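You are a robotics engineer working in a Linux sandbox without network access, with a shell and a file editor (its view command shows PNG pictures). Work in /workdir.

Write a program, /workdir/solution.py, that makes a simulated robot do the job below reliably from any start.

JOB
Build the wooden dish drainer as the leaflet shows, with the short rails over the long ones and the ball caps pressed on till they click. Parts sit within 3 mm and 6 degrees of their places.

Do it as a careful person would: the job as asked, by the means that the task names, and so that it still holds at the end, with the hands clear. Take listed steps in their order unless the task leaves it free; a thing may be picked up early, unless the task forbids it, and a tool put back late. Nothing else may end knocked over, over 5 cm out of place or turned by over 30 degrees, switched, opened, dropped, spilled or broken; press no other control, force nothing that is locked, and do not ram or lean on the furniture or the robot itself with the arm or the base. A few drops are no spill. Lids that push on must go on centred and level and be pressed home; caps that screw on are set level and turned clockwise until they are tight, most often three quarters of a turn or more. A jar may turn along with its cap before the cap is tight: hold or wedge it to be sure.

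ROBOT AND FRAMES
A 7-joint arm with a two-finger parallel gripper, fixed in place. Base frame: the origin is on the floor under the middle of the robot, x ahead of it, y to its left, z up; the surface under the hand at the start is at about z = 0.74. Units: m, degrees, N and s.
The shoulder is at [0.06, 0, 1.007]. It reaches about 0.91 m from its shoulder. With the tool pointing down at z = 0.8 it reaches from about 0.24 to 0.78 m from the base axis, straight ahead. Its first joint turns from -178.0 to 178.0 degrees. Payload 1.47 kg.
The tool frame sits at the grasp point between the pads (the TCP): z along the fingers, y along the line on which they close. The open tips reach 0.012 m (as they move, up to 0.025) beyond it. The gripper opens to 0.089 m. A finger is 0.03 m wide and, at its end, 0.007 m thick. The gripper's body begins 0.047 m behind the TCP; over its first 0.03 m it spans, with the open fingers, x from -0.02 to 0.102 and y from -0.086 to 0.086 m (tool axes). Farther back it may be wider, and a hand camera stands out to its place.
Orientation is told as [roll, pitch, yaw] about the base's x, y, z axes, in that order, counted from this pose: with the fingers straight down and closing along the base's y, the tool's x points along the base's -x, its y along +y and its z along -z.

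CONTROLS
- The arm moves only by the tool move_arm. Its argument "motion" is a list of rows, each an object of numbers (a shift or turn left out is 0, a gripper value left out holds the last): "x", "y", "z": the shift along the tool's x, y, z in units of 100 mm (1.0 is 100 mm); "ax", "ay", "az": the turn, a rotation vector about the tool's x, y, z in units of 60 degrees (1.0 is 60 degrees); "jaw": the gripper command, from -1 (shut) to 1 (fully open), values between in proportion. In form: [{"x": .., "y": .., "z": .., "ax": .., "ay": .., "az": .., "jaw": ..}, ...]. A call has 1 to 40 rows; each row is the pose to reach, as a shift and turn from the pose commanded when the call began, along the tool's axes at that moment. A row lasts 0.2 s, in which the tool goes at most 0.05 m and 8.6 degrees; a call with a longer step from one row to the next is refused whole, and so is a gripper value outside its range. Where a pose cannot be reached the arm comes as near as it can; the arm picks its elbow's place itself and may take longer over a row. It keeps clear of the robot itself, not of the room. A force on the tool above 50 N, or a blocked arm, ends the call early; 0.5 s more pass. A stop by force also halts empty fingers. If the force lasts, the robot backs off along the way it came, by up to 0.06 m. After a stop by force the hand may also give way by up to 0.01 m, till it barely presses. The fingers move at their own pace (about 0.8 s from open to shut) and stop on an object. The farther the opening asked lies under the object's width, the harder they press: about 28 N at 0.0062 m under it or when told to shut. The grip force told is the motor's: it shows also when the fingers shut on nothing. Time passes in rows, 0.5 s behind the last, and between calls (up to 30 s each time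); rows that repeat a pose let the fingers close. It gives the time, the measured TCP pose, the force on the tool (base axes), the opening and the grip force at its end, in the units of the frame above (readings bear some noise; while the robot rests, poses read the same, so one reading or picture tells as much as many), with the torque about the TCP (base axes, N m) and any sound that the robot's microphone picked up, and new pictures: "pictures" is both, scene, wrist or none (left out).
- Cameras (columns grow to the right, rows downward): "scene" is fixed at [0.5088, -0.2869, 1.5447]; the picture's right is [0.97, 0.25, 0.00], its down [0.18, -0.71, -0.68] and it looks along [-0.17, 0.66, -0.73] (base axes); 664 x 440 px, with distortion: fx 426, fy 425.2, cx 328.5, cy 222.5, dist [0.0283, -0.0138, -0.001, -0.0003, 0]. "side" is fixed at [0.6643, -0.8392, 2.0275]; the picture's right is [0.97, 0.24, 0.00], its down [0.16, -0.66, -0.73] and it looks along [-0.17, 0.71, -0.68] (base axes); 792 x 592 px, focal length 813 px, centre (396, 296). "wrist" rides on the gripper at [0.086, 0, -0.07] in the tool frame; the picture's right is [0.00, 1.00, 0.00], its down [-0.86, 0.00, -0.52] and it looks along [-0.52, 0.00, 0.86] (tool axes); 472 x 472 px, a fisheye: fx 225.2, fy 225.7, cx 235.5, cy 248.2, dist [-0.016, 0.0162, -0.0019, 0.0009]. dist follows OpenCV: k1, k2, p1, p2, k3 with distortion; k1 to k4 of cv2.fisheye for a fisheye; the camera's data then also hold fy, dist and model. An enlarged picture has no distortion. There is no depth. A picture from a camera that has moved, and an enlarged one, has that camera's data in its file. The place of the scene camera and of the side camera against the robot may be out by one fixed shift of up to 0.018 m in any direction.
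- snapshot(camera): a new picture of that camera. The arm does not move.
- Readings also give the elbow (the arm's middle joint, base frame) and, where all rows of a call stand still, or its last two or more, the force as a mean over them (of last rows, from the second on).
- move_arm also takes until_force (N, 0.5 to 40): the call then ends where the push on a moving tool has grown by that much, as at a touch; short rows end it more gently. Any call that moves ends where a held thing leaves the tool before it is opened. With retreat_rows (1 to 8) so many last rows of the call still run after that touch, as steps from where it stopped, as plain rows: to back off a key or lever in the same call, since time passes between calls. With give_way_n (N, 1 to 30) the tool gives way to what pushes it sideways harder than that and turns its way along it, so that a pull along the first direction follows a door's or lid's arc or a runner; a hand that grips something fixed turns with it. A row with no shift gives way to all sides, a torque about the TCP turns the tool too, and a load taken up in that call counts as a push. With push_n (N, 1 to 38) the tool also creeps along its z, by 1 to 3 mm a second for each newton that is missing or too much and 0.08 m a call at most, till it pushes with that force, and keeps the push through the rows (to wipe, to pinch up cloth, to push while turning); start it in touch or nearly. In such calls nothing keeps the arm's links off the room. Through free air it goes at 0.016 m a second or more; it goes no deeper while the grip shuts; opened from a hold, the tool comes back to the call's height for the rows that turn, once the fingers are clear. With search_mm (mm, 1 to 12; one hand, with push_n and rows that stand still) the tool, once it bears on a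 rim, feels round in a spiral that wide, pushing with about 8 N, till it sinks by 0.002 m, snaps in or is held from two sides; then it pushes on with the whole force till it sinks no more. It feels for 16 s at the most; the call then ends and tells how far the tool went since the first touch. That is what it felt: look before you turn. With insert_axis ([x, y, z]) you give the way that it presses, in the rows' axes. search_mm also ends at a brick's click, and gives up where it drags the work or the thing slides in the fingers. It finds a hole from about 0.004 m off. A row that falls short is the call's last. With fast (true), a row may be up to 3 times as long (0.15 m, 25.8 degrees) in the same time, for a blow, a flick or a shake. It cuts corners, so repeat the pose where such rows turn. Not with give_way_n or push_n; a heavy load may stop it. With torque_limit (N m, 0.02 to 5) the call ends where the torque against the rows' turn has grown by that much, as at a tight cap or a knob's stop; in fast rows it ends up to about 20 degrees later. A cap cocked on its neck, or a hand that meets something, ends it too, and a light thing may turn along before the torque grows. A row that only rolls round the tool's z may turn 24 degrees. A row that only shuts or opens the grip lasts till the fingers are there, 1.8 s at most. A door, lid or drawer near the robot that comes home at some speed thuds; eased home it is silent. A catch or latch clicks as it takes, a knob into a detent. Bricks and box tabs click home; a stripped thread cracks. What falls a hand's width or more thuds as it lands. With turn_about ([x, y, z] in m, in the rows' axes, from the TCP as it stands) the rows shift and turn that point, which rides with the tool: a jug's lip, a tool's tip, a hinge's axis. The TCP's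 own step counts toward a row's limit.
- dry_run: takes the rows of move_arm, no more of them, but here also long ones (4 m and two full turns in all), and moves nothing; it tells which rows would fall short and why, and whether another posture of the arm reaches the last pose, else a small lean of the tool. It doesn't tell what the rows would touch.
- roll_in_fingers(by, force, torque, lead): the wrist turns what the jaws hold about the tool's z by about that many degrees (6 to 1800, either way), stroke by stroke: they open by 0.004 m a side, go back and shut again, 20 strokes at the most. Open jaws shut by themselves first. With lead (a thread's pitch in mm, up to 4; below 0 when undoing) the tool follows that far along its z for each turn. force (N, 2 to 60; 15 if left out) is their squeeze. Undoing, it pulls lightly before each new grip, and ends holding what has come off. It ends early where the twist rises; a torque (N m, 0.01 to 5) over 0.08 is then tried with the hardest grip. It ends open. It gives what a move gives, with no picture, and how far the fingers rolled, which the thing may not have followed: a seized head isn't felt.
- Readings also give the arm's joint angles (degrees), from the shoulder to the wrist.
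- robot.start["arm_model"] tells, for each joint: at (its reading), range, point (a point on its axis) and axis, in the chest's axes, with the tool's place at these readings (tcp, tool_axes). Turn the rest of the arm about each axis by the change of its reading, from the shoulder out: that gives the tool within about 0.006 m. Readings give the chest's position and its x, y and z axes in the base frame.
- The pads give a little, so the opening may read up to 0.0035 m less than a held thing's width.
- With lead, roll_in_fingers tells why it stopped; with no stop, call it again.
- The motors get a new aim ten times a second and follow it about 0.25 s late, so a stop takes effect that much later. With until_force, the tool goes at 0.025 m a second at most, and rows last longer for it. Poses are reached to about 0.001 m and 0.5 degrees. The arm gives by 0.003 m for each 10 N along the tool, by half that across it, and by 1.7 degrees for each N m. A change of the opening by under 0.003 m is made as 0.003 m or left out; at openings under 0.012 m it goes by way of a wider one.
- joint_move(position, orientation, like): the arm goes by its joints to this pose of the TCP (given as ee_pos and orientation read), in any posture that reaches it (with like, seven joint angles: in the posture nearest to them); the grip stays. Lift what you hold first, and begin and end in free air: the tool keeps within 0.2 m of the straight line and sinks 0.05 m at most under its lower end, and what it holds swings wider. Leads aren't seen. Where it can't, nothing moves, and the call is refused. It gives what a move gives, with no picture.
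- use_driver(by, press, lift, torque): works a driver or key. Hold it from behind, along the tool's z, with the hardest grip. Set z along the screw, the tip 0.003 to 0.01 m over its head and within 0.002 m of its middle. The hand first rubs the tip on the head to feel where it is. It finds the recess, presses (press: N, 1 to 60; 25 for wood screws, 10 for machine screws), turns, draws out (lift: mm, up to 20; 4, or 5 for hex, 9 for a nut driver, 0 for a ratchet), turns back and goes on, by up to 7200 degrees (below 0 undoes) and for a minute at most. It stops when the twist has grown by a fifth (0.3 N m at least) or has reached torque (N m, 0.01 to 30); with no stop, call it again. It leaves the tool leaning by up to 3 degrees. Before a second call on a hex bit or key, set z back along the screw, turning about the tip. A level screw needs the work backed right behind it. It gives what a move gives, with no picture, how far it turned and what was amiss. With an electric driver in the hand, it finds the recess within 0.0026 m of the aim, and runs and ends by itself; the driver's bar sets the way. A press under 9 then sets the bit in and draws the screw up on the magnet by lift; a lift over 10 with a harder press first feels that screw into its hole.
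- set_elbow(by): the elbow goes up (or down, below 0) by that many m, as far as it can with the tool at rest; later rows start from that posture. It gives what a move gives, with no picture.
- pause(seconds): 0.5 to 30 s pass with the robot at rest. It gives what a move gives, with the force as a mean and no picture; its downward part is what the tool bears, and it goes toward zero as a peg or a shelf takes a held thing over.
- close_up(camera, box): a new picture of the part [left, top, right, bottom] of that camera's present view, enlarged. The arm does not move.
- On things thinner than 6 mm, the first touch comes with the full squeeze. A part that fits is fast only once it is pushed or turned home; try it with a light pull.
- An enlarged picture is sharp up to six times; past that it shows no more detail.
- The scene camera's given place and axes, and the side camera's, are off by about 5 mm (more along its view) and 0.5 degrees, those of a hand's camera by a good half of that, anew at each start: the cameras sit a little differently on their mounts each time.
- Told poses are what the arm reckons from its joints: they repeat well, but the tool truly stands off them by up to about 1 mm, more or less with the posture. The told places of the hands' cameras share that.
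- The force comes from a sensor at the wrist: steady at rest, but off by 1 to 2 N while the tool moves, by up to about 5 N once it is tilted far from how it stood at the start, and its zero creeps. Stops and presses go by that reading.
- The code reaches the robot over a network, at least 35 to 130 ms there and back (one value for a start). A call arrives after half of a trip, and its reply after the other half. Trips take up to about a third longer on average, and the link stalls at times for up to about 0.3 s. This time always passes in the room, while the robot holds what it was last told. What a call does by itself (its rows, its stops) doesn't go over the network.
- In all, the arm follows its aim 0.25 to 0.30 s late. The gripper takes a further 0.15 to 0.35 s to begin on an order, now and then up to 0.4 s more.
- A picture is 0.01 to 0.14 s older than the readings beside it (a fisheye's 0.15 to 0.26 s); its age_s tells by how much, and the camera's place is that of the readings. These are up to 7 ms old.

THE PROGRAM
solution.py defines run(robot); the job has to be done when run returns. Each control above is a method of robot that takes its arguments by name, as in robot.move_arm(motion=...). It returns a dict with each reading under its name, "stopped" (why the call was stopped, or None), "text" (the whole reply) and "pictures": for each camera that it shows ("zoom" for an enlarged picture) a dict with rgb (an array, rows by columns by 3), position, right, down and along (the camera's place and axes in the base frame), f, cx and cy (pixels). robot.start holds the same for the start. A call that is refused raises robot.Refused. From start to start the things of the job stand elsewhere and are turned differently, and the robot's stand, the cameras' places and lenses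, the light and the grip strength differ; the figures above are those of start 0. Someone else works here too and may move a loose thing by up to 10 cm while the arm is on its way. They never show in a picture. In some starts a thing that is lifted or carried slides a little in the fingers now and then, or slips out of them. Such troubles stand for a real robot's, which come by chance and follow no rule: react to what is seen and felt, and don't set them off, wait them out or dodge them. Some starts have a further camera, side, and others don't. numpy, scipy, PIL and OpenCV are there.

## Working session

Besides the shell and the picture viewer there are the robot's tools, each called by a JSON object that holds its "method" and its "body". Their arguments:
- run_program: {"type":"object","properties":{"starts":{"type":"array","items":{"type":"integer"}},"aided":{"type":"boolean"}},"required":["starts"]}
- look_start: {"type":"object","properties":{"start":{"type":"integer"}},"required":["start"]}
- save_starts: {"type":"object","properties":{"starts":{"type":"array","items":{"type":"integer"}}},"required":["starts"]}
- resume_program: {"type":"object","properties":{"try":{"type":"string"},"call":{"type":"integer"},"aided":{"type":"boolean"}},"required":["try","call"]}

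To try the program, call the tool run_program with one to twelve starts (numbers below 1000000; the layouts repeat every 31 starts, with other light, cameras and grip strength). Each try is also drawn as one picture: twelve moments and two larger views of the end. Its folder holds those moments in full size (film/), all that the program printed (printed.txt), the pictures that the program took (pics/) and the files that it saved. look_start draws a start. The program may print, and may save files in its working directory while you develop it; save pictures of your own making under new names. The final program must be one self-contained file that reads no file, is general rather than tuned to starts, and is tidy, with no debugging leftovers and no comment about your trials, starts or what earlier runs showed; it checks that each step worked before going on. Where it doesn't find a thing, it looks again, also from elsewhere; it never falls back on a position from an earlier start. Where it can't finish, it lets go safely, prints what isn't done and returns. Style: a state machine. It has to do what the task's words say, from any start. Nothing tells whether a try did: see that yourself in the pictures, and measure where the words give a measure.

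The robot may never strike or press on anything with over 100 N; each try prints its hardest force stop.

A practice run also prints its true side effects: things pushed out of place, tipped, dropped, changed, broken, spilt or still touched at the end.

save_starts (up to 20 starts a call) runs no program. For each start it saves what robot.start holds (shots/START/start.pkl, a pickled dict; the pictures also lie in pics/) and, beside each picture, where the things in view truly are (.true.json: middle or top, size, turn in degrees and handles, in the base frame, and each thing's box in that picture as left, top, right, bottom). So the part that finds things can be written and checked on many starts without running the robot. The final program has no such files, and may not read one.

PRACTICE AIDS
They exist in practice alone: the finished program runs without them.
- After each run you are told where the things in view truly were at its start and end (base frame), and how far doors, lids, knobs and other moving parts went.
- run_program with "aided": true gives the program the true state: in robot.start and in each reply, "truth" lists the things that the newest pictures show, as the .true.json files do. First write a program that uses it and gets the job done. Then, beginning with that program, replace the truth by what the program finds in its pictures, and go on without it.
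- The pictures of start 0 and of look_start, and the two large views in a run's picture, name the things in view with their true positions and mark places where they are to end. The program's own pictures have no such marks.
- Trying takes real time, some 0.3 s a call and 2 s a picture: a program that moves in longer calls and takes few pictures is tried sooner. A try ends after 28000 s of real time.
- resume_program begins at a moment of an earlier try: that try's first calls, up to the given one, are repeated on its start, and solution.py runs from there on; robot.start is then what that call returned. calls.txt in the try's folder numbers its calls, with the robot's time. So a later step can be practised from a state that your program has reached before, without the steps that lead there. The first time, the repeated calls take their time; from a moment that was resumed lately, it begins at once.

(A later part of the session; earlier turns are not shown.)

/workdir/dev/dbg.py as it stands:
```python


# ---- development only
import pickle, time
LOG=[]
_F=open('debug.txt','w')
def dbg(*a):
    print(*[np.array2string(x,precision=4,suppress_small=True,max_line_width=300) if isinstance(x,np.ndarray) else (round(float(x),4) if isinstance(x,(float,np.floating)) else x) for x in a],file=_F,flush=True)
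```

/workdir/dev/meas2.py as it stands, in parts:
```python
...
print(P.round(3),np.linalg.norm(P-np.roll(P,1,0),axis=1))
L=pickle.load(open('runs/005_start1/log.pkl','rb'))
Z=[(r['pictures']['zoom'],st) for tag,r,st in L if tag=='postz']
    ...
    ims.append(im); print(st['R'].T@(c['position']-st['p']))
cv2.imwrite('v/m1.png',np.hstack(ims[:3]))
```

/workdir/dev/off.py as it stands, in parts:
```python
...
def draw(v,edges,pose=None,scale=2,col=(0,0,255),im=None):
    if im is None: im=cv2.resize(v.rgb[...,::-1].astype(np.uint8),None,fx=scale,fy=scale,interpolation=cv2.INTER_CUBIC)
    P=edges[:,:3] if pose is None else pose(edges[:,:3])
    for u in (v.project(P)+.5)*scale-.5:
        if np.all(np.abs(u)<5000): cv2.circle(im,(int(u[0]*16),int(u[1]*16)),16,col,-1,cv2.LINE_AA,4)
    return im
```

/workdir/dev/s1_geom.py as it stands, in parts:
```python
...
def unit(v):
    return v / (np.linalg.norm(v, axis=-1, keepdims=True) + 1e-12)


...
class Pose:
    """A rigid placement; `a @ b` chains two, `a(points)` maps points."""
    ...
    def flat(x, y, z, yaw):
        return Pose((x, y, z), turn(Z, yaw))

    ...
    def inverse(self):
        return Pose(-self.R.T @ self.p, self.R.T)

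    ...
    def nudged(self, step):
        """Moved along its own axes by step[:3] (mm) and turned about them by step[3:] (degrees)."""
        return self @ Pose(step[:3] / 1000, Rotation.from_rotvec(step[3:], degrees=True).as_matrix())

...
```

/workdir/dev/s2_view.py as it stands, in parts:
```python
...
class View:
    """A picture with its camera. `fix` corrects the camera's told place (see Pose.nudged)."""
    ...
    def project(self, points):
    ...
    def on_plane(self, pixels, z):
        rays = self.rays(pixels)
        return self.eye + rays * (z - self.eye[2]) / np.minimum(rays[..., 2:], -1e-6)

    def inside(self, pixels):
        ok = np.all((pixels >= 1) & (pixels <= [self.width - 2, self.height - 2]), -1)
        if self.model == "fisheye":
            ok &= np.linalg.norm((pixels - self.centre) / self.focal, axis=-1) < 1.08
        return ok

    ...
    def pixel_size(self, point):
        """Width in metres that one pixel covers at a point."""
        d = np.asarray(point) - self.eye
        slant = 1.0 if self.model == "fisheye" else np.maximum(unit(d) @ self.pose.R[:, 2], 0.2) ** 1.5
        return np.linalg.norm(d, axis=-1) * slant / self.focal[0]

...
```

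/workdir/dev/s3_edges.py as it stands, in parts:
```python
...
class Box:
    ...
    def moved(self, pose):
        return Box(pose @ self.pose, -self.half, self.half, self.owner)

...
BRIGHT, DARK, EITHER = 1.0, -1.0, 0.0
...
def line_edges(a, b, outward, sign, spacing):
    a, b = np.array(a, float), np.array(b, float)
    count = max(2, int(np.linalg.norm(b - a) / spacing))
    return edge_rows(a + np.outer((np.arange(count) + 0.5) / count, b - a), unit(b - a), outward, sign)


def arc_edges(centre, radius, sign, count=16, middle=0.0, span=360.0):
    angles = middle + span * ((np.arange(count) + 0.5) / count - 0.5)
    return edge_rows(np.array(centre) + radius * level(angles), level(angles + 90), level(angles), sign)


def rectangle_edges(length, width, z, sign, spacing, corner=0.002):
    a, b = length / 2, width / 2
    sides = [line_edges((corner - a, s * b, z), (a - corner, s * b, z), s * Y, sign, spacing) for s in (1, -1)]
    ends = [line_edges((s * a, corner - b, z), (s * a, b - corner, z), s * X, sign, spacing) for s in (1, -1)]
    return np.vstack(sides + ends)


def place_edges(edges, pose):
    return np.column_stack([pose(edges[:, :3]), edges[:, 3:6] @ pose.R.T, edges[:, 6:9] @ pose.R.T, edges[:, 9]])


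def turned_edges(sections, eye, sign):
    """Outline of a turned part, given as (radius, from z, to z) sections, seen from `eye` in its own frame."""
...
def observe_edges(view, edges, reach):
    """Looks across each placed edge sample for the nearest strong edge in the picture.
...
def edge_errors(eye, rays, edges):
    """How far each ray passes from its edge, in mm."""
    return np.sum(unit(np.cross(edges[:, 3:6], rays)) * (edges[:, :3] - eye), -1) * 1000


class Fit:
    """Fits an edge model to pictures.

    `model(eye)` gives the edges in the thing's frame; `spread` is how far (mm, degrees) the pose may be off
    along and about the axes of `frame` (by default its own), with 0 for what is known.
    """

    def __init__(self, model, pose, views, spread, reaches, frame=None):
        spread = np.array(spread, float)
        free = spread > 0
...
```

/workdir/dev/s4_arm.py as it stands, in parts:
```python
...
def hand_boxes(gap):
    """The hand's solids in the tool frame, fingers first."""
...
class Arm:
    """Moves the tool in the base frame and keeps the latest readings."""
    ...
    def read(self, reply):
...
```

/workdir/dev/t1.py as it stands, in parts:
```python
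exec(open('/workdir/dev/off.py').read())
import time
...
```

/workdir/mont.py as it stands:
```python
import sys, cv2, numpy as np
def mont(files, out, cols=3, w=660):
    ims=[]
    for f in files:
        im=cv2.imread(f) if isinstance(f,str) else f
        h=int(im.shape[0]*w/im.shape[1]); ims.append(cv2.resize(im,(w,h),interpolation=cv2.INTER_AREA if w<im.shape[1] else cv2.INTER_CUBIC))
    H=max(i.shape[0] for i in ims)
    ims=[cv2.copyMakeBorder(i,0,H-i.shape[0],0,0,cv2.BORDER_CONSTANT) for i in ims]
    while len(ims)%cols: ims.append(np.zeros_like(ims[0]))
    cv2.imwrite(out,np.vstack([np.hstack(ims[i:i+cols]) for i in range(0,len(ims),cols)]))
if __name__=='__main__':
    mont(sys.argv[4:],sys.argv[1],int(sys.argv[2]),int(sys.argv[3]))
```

```bash
cd /workdir; cat runs/007_start2/debug.txt
```

```text
jump err [ 0.   0.3 -0.4] [-0.1  0.1  0.1] F [ 0.1 -0.2  0.2] T [0.03 0.02 0.02] 0.0887 4.7 [-11.4  -1.3  64.7  65.2] [ 0.15 64.64 64.29  0.43]  []
hold err [ 0.1  0.2 -0.4] [-0.1  0.1  0. ] F [ 0.1  -0.15  0.16] T [0.05 0.03 0.02] 0.0887 5.5 [-11.4  -1.3  64.7  65.1] [ 0.15 64.64 64.18  0.43]  []
hold err [ 0.1  0.2 -0.4] [-0.1  0.1  0. ] F [ 0.12 -0.14  0.15] T [0.03 0.03 0.02] 0.0887 6.3 [-11.4  -1.3  64.7  65.1] [ 0.15 64.64 64.18  0.43]  []
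hold err [ 0.1  0.2 -0.4] [-0.1  0.1  0. ] F [ 0.14 -0.16  0.11] T [0.02 0.05 0.01] 0.0887 7.1 [-11.4  -1.3  64.7  65.1] [ 0.15 64.64 64.18  0.43]  []
(0, 0, -0.06) err [-0.1  0.3 -0.4] [-0.2  0.1  0. ] F [-0.1  0.1  0.3] T [0.   0.   0.01] 0.0887 8.2 [-11.7  -0.6  54.9  64.5] [ 0.22 54.85 64.26  0.4 ]  []
hold err [-0.1  0.3 -0.3] [-0.1  0.1  0. ] F [-0.01 -0.02  0.29] T [0.04 0.03 0.01] 0.0887 9.0 [-11.6  -0.6  54.8  64.5] [ 0.16 54.75 64.21  0.4 ]  []
hold err [ 0.   0.3 -0.3] [-0.1  0.1  0. ] F [-0.02 -0.03  0.29] T [0.03 0.01 0.01] 0.0887 10.2 [-11.6  -0.6  54.8  64.5] [ 0.16 54.75 64.22  0.4 ]  []
(0.0003, 0, 0) err [-0.4  0.3 -0.3] [-0.1  0.1  0. ] F [0.  0.  0.2] T [0.01 0.01 0.01] 0.0887 11.0 [-11.6  -0.6  54.8  64.5] [ 0.16 54.75 64.21  0.4 ]  []
hold err [-0.3  0.3 -0.3] [-0.1  0.1  0. ] F [-0.04 -0.03  0.28] T [0.04 0.   0.01] 0.0887 11.8 [-11.6  -0.6  54.8  64.5] [ 0.16 54.75 64.22  0.4 ]  []
hold err [-0.4  0.3 -0.3] [-0.1  0.1  0. ] F [-0.04 -0.07  0.27] T [0.02 0.02 0.01] 0.0887 12.9 [-11.6  -0.6  54.8  64.5] [ 0.16 54.75 64.21  0.4 ]  []
(0.0003, 0, 0) err [ 0.2 -0.1  0.2] [-0.1  0.1  0. ] F [ 0.  -0.1  0.3] T [0.02 0.01 0.01] 0.0887 13.7 [-11.7  -0.5  54.8  64.5] [ 0.16 54.86 64.21  0.4 ]  []
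hold err [ 0.1 -0.1  0. ] [-0.1  0.1  0. ] F [ 0.07 -0.06  0.36] T [0.02 0.01 0.01] 0.0887 14.5 [-11.6  -0.5  54.8  64.5] [ 0.16 54.82 64.21  0.4 ]  []
hold err [ 0.1 -0.1  0. ] [-0.1  0.1  0. ] F [ 0.08 -0.03  0.34] T [0.02 0.04 0.01] 0.0887 15.7 [-11.7  -0.5  54.8  64.5] [ 0.16 54.82 64.21  0.4 ]  []
(-0.001, 0.0005, 0) err [-0.1  0.  -0.2] [-0.1  0.1  0. ] F [ 0.  -0.1  0.3] T [ 0.02 -0.01  0.01] 0.0887 16.5 [-11.6  -0.6  54.8  64.5] [ 0.16 54.75 64.21  0.4 ]  []
hold err [-0.   0.  -0.1] [-0.1  0.1  0. ] F [-0.19 -0.07  0.34] T [ 0.02 -0.05  0.01] 0.0887 17.3 [-11.6  -0.6  54.8  64.5] [ 0.16 54.77 64.22  0.4 ]  []
hold err [-0.   0.  -0.1] [-0.1  0.1  0. ] F [-0.2  -0.05  0.34] T [ 0.02 -0.04  0.02] 0.0887 18.4 [-11.6  -0.6  54.8  64.5] [ 0.16 54.77 64.22  0.4 ]  []
(0.05, 0, 0.02) err [-0.2  0.2 -0.1] [-0.2  0.1  0. ] F [-0.4  0.   0.1] T [ 0.01 -0.05  0.01] 0.0887 19.4 [-10.6   1.   59.7  66. ] [ 0.2  59.68 66.81  0.45]  []
hold err [-0.4  0.2  0. ] [-0.1  0.1  0. ] F [-0.48  0.   -0.04] T [ 0.02 -0.06  0.01] 0.0887 20.2 [-10.6   1.   59.6  65.9] [ 0.15 59.56 66.76  0.45]  []
hold err [-0.4  0.2  0. ] [-0.1  0.1  0. ] F [-0.49 -0.01 -0.05] T [ 0.01 -0.07  0.01] 0.0887 21.4 [-10.6   1.   59.6  65.9] [ 0.15 59.56 66.76  0.45]  []
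(-0.05, 0, 0) err [-0.6  0.1 -0.4] [-0.1  0.1  0. ] F [-0.1 -0.3 -0.2] T [ 0.05 -0.01  0.01] 0.0887 23.0 [-11.7  -0.9  58.   64.8] [ 0.16 58.03 64.18  0.41]  []
hold err [-0.1  0.1 -0.2] [-0.1  0.1  0. ] F [ 0.   -0.25 -0.01] T [0.04 0.01 0.02] 0.0887 23.8 [-11.7  -0.9  58.1  64.8] [ 0.16 58.07 64.21  0.41]  []
hold err [-0.1  0.1 -0.2] [-0.1  0.1  0. ] F [ 0.   -0.26 -0.05] T [ 0.05 -0.01  0.02] 0.0887 24.9 [-11.7  -0.9  58.1  64.8] [ 0.16 58.07 64.21  0.41]  []
grip err [-0.1  0.1 -0.2] [-0.1  0.1  0. ] F [ 0.01 -0.28 -0.06] T [0.05 0.01 0.02] 0.0303 26.9 [-11.7  -0.9  58.1  64.8] [ 0.16 58.07 64.21  0.41]  []
down err [-0.5  0.5 -0.1] [-0.2  0.1  0. ] F [ 0.1 -0.2  0. ] T [0.04 0.02 0.02] 0.0303 29.1 [-11.7   1.7  41.5  62.8] [ 0.27 41.56 64.32  0.38]  []
shut err [0.5 0.  0.1] [-0.1  0.1  0. ] F [-0.03 -0.28 -0.02] T [ 0.05 -0.02  0.02] 0.0119 30.7 [-11.7   1.7  41.5  62.8] [ 0.2  41.52 64.26  0.38]  []
up err [0.5 0.1 0.1] [-0.1  0.1  0. ] F [ 0.   0.  -0.2] T [0.   0.01 0.01] 0.0119 32.3 [-11.9   0.3  48.2  63.8] [ 0.18 48.17 64.24  0.39]  []
over 0 err [-0.2  0.4 -0.1] [-0.2  0.1  0. ] F [-0.1 -0.1 -0.2] T [0.02 0.01 0.01] 0.0119 33.5 [-11.9   0.8  45.5  63.5] [ 0.25 45.57 64.31  0.38]  []
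in err [0.4 0.  0. ] [-0.1  0.1  0. ] F [-0.1  0.   0.3] T [0.   0.   0.01] 0.0119 37.0 [-11.8   1.8  41.5  62.8] [ 0.2  41.5  64.25  0.38] stopped in row 14: the force on the tool []
stopped in row 14: the force on the tool changed by as much as was asked; the commanded pose now lies on the row's line, as far along as the tool got
hold err [0.5 0.  0. ] [-0.2  0.1  0. ] F [-0.15 -0.12  0.18] T [0.02 0.01 0.01] 0.0119 38.1 [-11.8   1.8  41.6  62.8] [ 0.27 41.63 64.32  0.38]  []
up err [-0.4  0.3 -0.5] [-0.1  0.   0. ] F [-0.2 -0.2  0. ] T [ 0.04 -0.02  0.01] 0.0119 39.3 [-12.    0.8  45.6  63.5] [ 0.25 45.68 64.31  0.38]  []
over 0.001 err [ 0.   0.  -0.5] [-0.1  0.1  0. ] F [ 0.  -0.1 -0.1] T [0.02 0.01 0.  ] 0.0119 40.3 [-12.    0.9  45.5  63.4] [ 0.19 45.43 64.27  0.38]  []
in err [ 0.9 -0.1  0.1] [-0.2  0.1  0. ] F [-0.2  0.1  0.3] T [0.01 0.   0.02] 0.0119 43.9 [-11.9   1.8  41.6  62.8] [ 0.27 41.67 64.33  0.38] stopped in row 14: the force on the tool []
stopped in row 14: the force on the tool changed by as much as was asked; the commanded pose now lies on the row's line, as far along as the tool got
hold err [ 1.  -0.2  0.1] [-0.2  0.1  0. ] F [-0.24  0.16  0.14] T [ 0.   -0.01  0.02] 0.0119 45.1 [-11.9   1.8  41.6  62.8] [ 0.27 41.68 64.32  0.38]  []
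up err [-0.9  0.4 -0.8] [ 0.3 -0.4 -0. ] F [-0.2 -0.2 -0.3] T [ 0.04 -0.01  0.01] 0.0119 46.3 [-12.1   1.5  45.5  62.8] [ 0.44 45.51 63.63  0.38]  []
over 0.002 err [-0.3  0.5 -0.7] [ 0.1 -0.3  0. ] F [-0.1 -0.1 -0.3] T [ 0.02 -0.02  0.01] 0.0119 47.2 [-12.    1.6  45.4  62.8] [ 0.44 45.4  63.75  0.38]  []
in err [ 1.2  0.1 13.7] [ 0.1 -0.3  0. ] F [-0.5  0.   0.3] T [0.01 0.04 0.01] 0.0119 49.4 [-12.    2.   43.9  62.5] [ 0.45 43.8  63.66  0.38] stopped in row 8: the force on the tool  []
stopped in row 8: the force on the tool changed by as much as was asked; the commanded pose now lies on the row's line, as far along as the tool got
hold err [ 1.3  0.1 13.8] [ 0.1 -0.3  0. ] F [-0.53  0.14  0.17] T [0.   0.05 0.01] 0.0119 50.5 [-12.    2.   43.9  62.5] [ 0.45 43.82 63.67  0.38]  []
up err [0.3 0.  0. ] [0.1 0.  0.1] F [ 0.   0.2 -0.4] T [-0.03  0.01  0.01] 0.0119 51.7 [-12.1   1.1  47.9  63.2] [ 0.48 47.84 63.76  0.39]  []
over 0.003 err [0.  0.8 0.8] [ 0.3  0.3 -0. ] F [-0.2  0.3 -0.3] T [-0.04 -0.02  0.01] 0.0119 52.9 [-12.    0.9  45.1  63.6] [ 0.2  45.08 64.48  0.38]  []
in err [ 3.7  0.4 14.8] [ 0.3  0.3 -0. ] F [-0.1  0.  -0.4] T [ 0.   -0.03  0.02] 0.0119 54.9 [-12.    1.3  43.5  63.4] [ 0.2  43.45 64.48  0.38] stopped in row 7: the force on the tool  []
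stopped in row 7: the force on the tool changed by as much as was asked; the commanded pose now lies on the row's line, as far along as the tool got
hold err [ 3.7  0.4 14.8] [ 0.3  0.3 -0. ] F [-0.21 -0.03 -0.17] T [ 0.02 -0.03  0.02] 0.0119 56.0 [-12.    1.3  43.5  63.4] [ 0.2  43.45 64.48  0.38]  []
up err [-0.5  0.1  0.4] [0. 0. 0.] F [-0.1 -0.2 -0.1] T [0.04 0.   0.01] 0.0119 57.2 [-12.1   0.4  47.6  64. ] [ 0.19 47.65 64.45  0.39]  []
over 0.012 err [ 0.3 -0.6  0.2] [ 0.1 -0.3  0. ] F [-0.2  0.2 -0.3] T [-0.03 -0.03  0.01] 0.0119 58.4 [-11.9   2.1  46.   63. ] [ 0.44 45.99 64.21  0.39]  []
in err [11.9 -0.4 14.5] [ 0.  -0.3  0. ] F [-0.6  0.2  0.5] T [ 0.01 -0.01  0.01] 0.0119 60.5 [-11.9   2.4  44.5  62.7] [ 0.39 44.51 64.26  0.39] stopped in row 8: the force on the tool  []
stopped in row 8: the force on the tool changed by as much as was asked; the commanded pose now lies on the row's line, as far along as the tool got
hold err [12.1 -0.4 14.5] [ 0.  -0.3  0. ] F [-0.44  0.23  0.1 ] T [ 0.   -0.03  0.01] 0.0119 61.7 [-11.9   2.4  44.5  62.7] [ 0.39 44.52 64.27  0.39]  []
up err [-0.4 -0.1 -0.4] [0.1 0.  0. ] F [-0.4  0.1 -0.4] T [-0.02 -0.05  0.01] 0.0119 62.9 [-12.1   1.5  48.5  63.4] [ 0.42 48.39 64.2   0.4 ]  []
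over 0.012 err [-0.4 -0.4 -0.3] [-0.1  0.1  0. ] F [-0.3  0.  -0.5] T [ 0.02 -0.04  0.01] 0.0119 64.1 [-12.2   1.   45.6  63.5] [ 0.19 45.53 64.31  0.39]  []
in err [ 2.7 -0.5 14.6] [-0.1  0.1  0. ] F [0.1 0.  0.2] T [0.   0.   0.01] 0.0119 67.0 [-12.2   1.3  44.   63.2] [ 0.19 44.03 64.31  0.38] stopped in row 12: the force on the tool []
search err [-0.5 -0.2 -1.2] [ 0.   0.2 -0.1] F [-1.09  0.33  6.46] T [-0.01  0.01  0.02] 0.0119 73.5 [-12.3   1.8  41.2  62.6] [ 0.27 41.07 64.15  0.38] stopped in row 3: it sank and bears agai []
time_s: 73.5
ee_pos: [0.4595, -0.1952, 0.8388]
orientation: [0.0, 0.2, 90.1]
wrist_force: [-0.3, 0.2, 0.0]
mean force: [-1.09, 0.33, 6.46]
wrist_torque: [-0.01, 0.01, 0.02]
finger_gap: 0.0119
finger_force: 27.9
joint angles: [-13.8, 6.5, -12.3, 132.5, 1.8, 41.2, 62.6]
elbow: [0.1389, -0.0308, 1.292]
joints allow a turn about the tool's z of: [110.0, -240.0]
the tool went since the first touch: [-0.0037, 0.0005, -0.0154]
chest position: [-0.0001, -0.0001, 1.0071]
chest axes: [[1.0, 0.0, 0.0], [0.0, 1.0, 0.0], [0.0, 0.0, 1.0]]
stopped in row 3: it sank and bears again, or is held from two sides; the commanded pose is now the measured one
open err [-0.3 -0.3 -1.2] [ 0.   0.2 -0.1] F [-0.29  0.14 -0.13] T [-0.02 -0.04  0.02] 0.0296 75.3 [-12.3   1.8  41.1  62.6] [ 0.27 41.08 64.15  0.38]  []
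up err [-0.1  0.3  0.6] [0. 0. 0.] F [ 0.1 -0.2 -0.6] T [0.05 0.02 0.01] 0.0296 77.1 [-12.1  -1.6  66.   65.2] [ 0.2  66.07 64.07  0.43]  []
lean err [0.  0.1 0.1] [-0.16 -0.1  -0.09] F [-0.3 -0.2  0.6] T [ 0.05 -0.04  0.01] 0.0296 78.8 [-4.2 -7.1 43.9 22.6] [11.14 44.11 24.61  0.6 ]  []
[-23.4816   0.7524   0.9301  -7.236  -23.8262 -16.4626] (np.float64(0.0), np.float64(1.8773097714945377e-10))
lean err [ 0.   0.1 -0.3] [-0.05  0.    0.09] F [-0.2 -0.1 -0.5] T [ 0.06 -0.06  0.  ] 0.0296 82.1 [  11.8   30.7   72.4 -108.5] [  31.28   72.68 -108.96    0.47]  []
[-24.4175   0.4833   0.9997  29.8526  -2.9705  84.3175] (np.float64(0.0), np.float64(1.384864717486419e-10))
lean err [-0.1  0.4 -0.3] [-0.1  -0.2  -0.35] F [-0.1 -0.4 -0.1] T [0.07 0.   0.01] 0.0296 86.6 [ 22.4 -22.9  54.7  81.4] [33.72 59.39 89.94  0.34]  []
[-30.4029   0.3942   0.9997 -25.7568 -14.9904 -59.2769] (np.float64(0.0), np.float64(1.4013128880369712e-10))
lean err [ 0.1 -0.4 -0.3] [-0.1   0.1  -0.17] F [ 0.4  0.2 -0.1] T [0.02 0.08 0.05] 0.0296 89.2 [ -1.9  -3.8 101.   -8. ] [  4.07 101.02  -7.76   0.51]  []
[-30.4884   0.3948   0.9997  -5.5455  29.3813  10.6884] (np.float64(0.0), np.float64(1.3930244301061975e-10))
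```

```bash
cd /workdir
cat > dev/t2.py <<'E'
exec(open('/workdir/dev/off.py').read())
L=pickle.load(open('runs/005_start1/log.pkl','rb'))
HOLES=[(x,y,0) for x in(-.132,.132) for y in (-.102,.102)]+[(x,y,0) for x in(-.088,-.044,0) for y in (-.04,.04)]
BE=np.vstack([rectangle_edges(.3,.24,0,BRIGHT,.012)]+[arc_edges(h,.0072,DARK,16) for h in HOLES]+[arc_edges((.072,0,0),.0303,DARK,32)])
def calib(pics):
    fix=np.zeros(6); B=Pose.flat(.413,.015,.764,-90)
    for it,reach in enumerate((.005,.002,.001)):
        S=[]
        for p,st in pics:
            v=View(p,fix); v.screens=[b.moved(Pose(st['p'],st['R'])) for b in hand_boxes(.089)]
            E=place_edges(BE,B); _,seen,pts=observe_edges(v,E,reach)
            S.append((v.told,BE[seen],unit(pts[seen]-v.eye)@v.pose.R,np.maximum(v.pixel_size(pts[seen])*300,reach*120)))
        def res(x):
            b=B.nudged(np.array([x[6],x[7],0,0,0,x[8]]))
            o=[x[:6]/[3,3,3,.3,.3,.3]]
            for t,e,r,n in S:
                c=t.nudged(x[:6]); o.append(edge_errors(c.p,r@c.R.T,place_edges(e,b))/n/2)
            return np.concatenate(o)
        f=least_squares(res,np.r_[fix,0,0,0],loss='soft_l1'); fix=f.x[:6]; B=B.nudged(np.array([f.x[6],f.x[7],0,0,0,f.x[8]]))
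    print(len(pics),fix.round(2),B.p.round(4),round(B.yaw,2),np.median(abs(f.fun)))
    return fix
fish=[(r['pictures']['wrist'],st) for t,r,st in L if t=='board']; zo=[(r['pictures']['zoom'],st) for t,r,st in L if t=='boardz']
calib(fish); fix=calib(zo); calib([fish[i] for i in (1,3,4)])
Zs=[(r['pictures']['zoom'],st) for tag,r,st in L if tag=='railz']
for p,st in Zs:
    v=View(p,fix)
    for c,ln in (((.454,.28),.292),((.451,.336),.232)):
      for s in (1,-1):
        P=Pose.flat(*c,.772,3)@Pose((s*(ln/2-.014),0,0)); E=arc_edges((0,0,0),.0055,DARK,40)
        if not v.inside(v.project(P.p)): continue
        F=Fit(lambda e:E,P,[v],[3,3,0,0,0,0],[.003,.0015]); _,seen,pts=observe_edges(v,place_edges(E,F.pose),.0015)
        q=F.pose.inverse()(v.on_plane(v.project(pts[seen]),.772))
        E2=line_edges((s*.014,-.01,0),(s*.014,.01,0),s*X,BRIGHT,.002); _,seen,pts=observe_edges(v,place_edges(E2,F.pose),.003)
        q2=F.pose.inverse()(v.on_plane(v.project(pts[seen]),.772))
        print('rail',ln,F.pose.p.round(4),'r',np.median(np.hypot(q[:,0],q[:,1])).round(5),'end',np.median(q2[:,0]).round(4))
Zs=[(r['pictures']['zoom'],st) for tag,r,st in L if tag=='postz']
ims=[]
SEC=[(.006,.001,.014),(.010,.014,.061),(.005,.061,.092)]
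for k in (0,2):
    p,st=Zs[k]; v=View(p,fix); P=Pose((.55,-.228,.754+(st['p'][2]-.815)*(k==2)))
    m=lambda e:turned_edges(SEC,e,EITHER)
    F=Fit(m,P,[v],[2,2,0,0,0,0],[.002,.001]); print(F.pose.p,F.share)
    ims.append(draw(v,m(F.pose.inverse()(v.eye)),F.pose))
p,st=Zs[6]; v=View(p,np.zeros(6)); T=Pose(st['p'],st['R']); P=T@Pose((0,0,.061),np.diag([1,-1,-1.]))
F=Fit(m,P,[v],[0,5,5,1,0,0],[.005,.003,.001]); ims.append(draw(v,m(F.pose.inverse()(v.eye)),F.pose,3)[200:1144,500:1444])
for name,z,r in (('foot',0,.003),('body lo',.014,.008),('body hi',.061,.008),('top',.093,.002)):
    E=line_edges((0,r-.001,z),(0,r+.001,z),Z,EITHER,.0005); _,seen,pts=observe_edges(v,place_edges(E,F.pose),.003); print(name,F.pose.inverse()(pts)[:,2].round(4))
mont(ims,'v/m1.png',3,640)
E
python3 dev/t2.py
```

```text
5 [-2.29 -0.78 -2.42  0.03  0.12  0.13] [0.413  0.0151 0.764 ] -89.59 0.9358624815069838
30 [-2.06 -0.95 -2.24  0.14 -0.11  0.37] [0.4129 0.0151 0.764 ] -89.86 0.3733097001097525
3 [-2.1  -0.62 -2.41  0.07  0.08  0.08] [0.413  0.0151 0.764 ] -89.57 0.9420049045749254
rail 0.292 [0.3223 0.2744 0.772 ] r 0.00486 end -0.0139
rail 0.232 [0.3497 0.3317 0.772 ] r 0.00512 end -0.0137
rail 0.292 [0.5857 0.286  0.772 ] r 0.005 end 0.0138
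rail 0.232 [0.5533 0.3406 0.772 ] r 0.00513 end 0.014
[ 0.55017575 -0.22711785  0.754     ] 0.5384615384615384
[ 0.55053291 -0.22724773  0.8697    ] 0.4634146341463415
foot [-0.0002 -0.0001 -0.      0.    ]
body lo [0.0141 0.0142 0.0144 0.0145]
body hi [0.0618 0.0616 0.0615 0.0614]
top [0.0921 0.0919 0.0914 0.091 ]
```

View /workdir/v/m1.png

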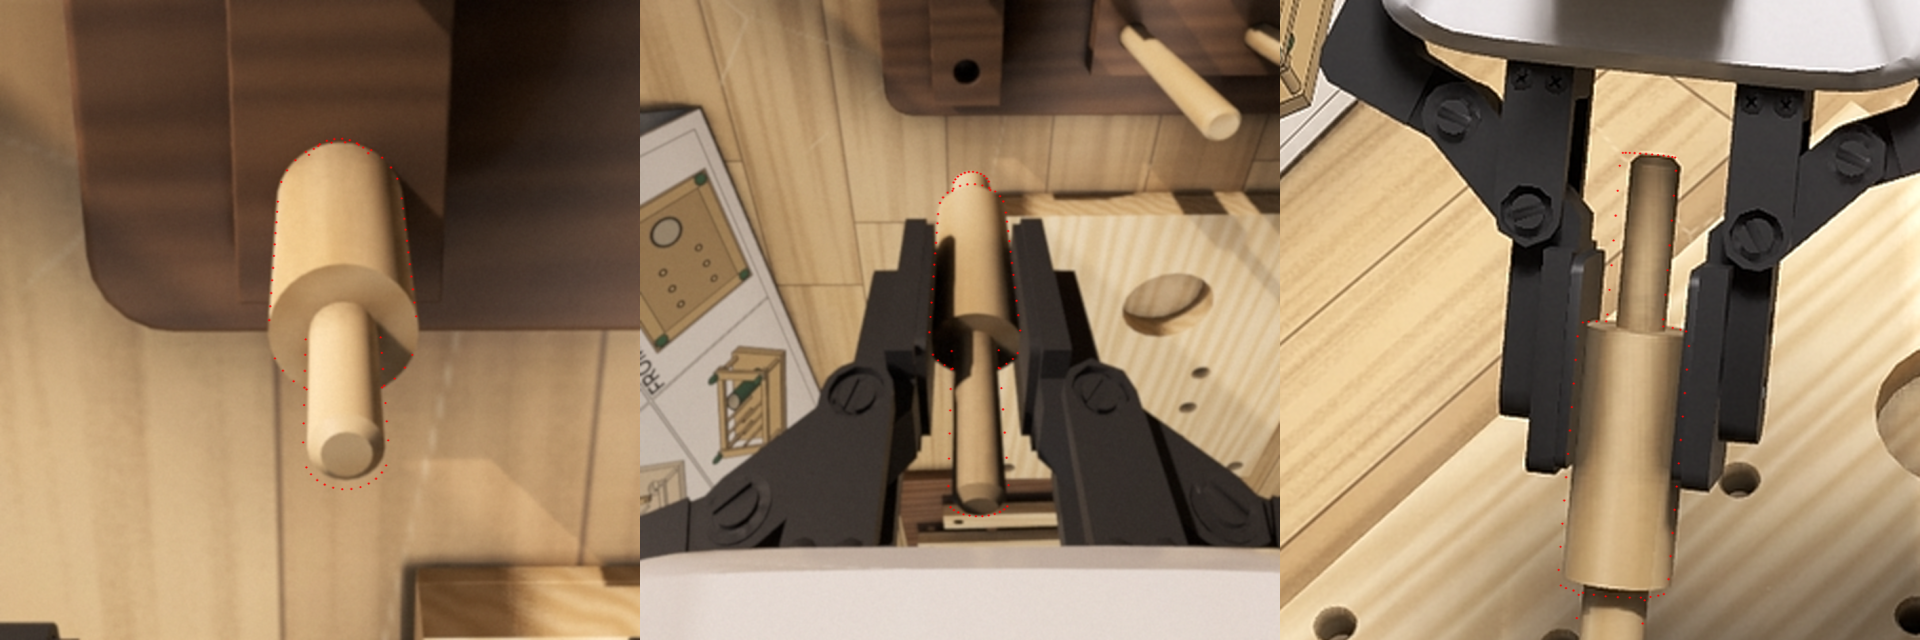

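```bash
cd /workdir && ls -la . dev && wc -l dev/*.py
```

```text
.:
total 68
drwxr-xr-x  8 agent agent  4096 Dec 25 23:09 .
drwxr-xr-x 22 root  root   4096 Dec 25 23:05 ..
drwxr-xr-x  2 agent agent  4096 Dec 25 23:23 dev
-rw-r--r--  1 agent agent   655 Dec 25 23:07 mont.py
drwxr-xr-x  2 agent agent  4096 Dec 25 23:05 pics
drwxr-xr-x 19 agent agent  4096 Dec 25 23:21 runs
drwxr-xr-x 14 agent agent  4096 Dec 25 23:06 shots
-rw-r--r--  1 agent agent 26103 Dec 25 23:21 solution.py
drwxr-xr-x  3 agent agent  4096 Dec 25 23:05 start0
drwxr-xr-x  2 agent agent  4096 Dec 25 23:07 v

dev:
total 80
drwxr-xr-x 2 agent agent  4096 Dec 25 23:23 .
drwxr-xr-x 8 agent agent  4096 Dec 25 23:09 ..
-rw-r--r-- 1 agent agent  3379 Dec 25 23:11 base.py
-rw-r--r-- 1 agent agent   302 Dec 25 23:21 dbg.py
-rw-r--r-- 1 agent agent  1801 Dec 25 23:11 e1.py
-rw-r--r-- 1 agent agent   850 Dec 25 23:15 e2.py
-rw-r--r-- 1 agent agent  1884 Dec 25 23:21 e3.py
-rw-r--r-- 1 agent agent  2369 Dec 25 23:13 meas1.py
-rw-r--r-- 1 agent agent  1466 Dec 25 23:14 meas2.py
-rw-r--r-- 1 agent agent  1477 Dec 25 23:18 off.py
-rw-r--r-- 1 agent agent   263 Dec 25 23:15 s0_head.py
-rw-r--r-- 1 agent agent  2189 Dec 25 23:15 s1_geom.py
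-rw-r--r-- 1 agent agent  3989 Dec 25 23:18 s2_view.py
-rw-r--r-- 1 agent agent 10281 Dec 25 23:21 s3_edges.py
-rw-r--r-- 1 agent agent  7195 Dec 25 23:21 s4_arm.py
-rw-r--r-- 1 agent agent  2000 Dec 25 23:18 t1.py
-rw-r--r-- 1 agent agent  3207 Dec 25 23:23 t2.py
   64 dev/base.py
    8 dev/dbg.py
   46 dev/e1.py
   17 dev/e2.py
   31 dev/e3.py
   45 dev/meas1.py
   21 dev/meas2.py
   22 dev/off.py
    8 dev/s0_head.py
   75 dev/s1_geom.py
   87 dev/s2_view.py
  211 dev/s3_edges.py
  148 dev/s4_arm.py
   28 dev/t1.py
   48 dev/t2.py
  859 total
```

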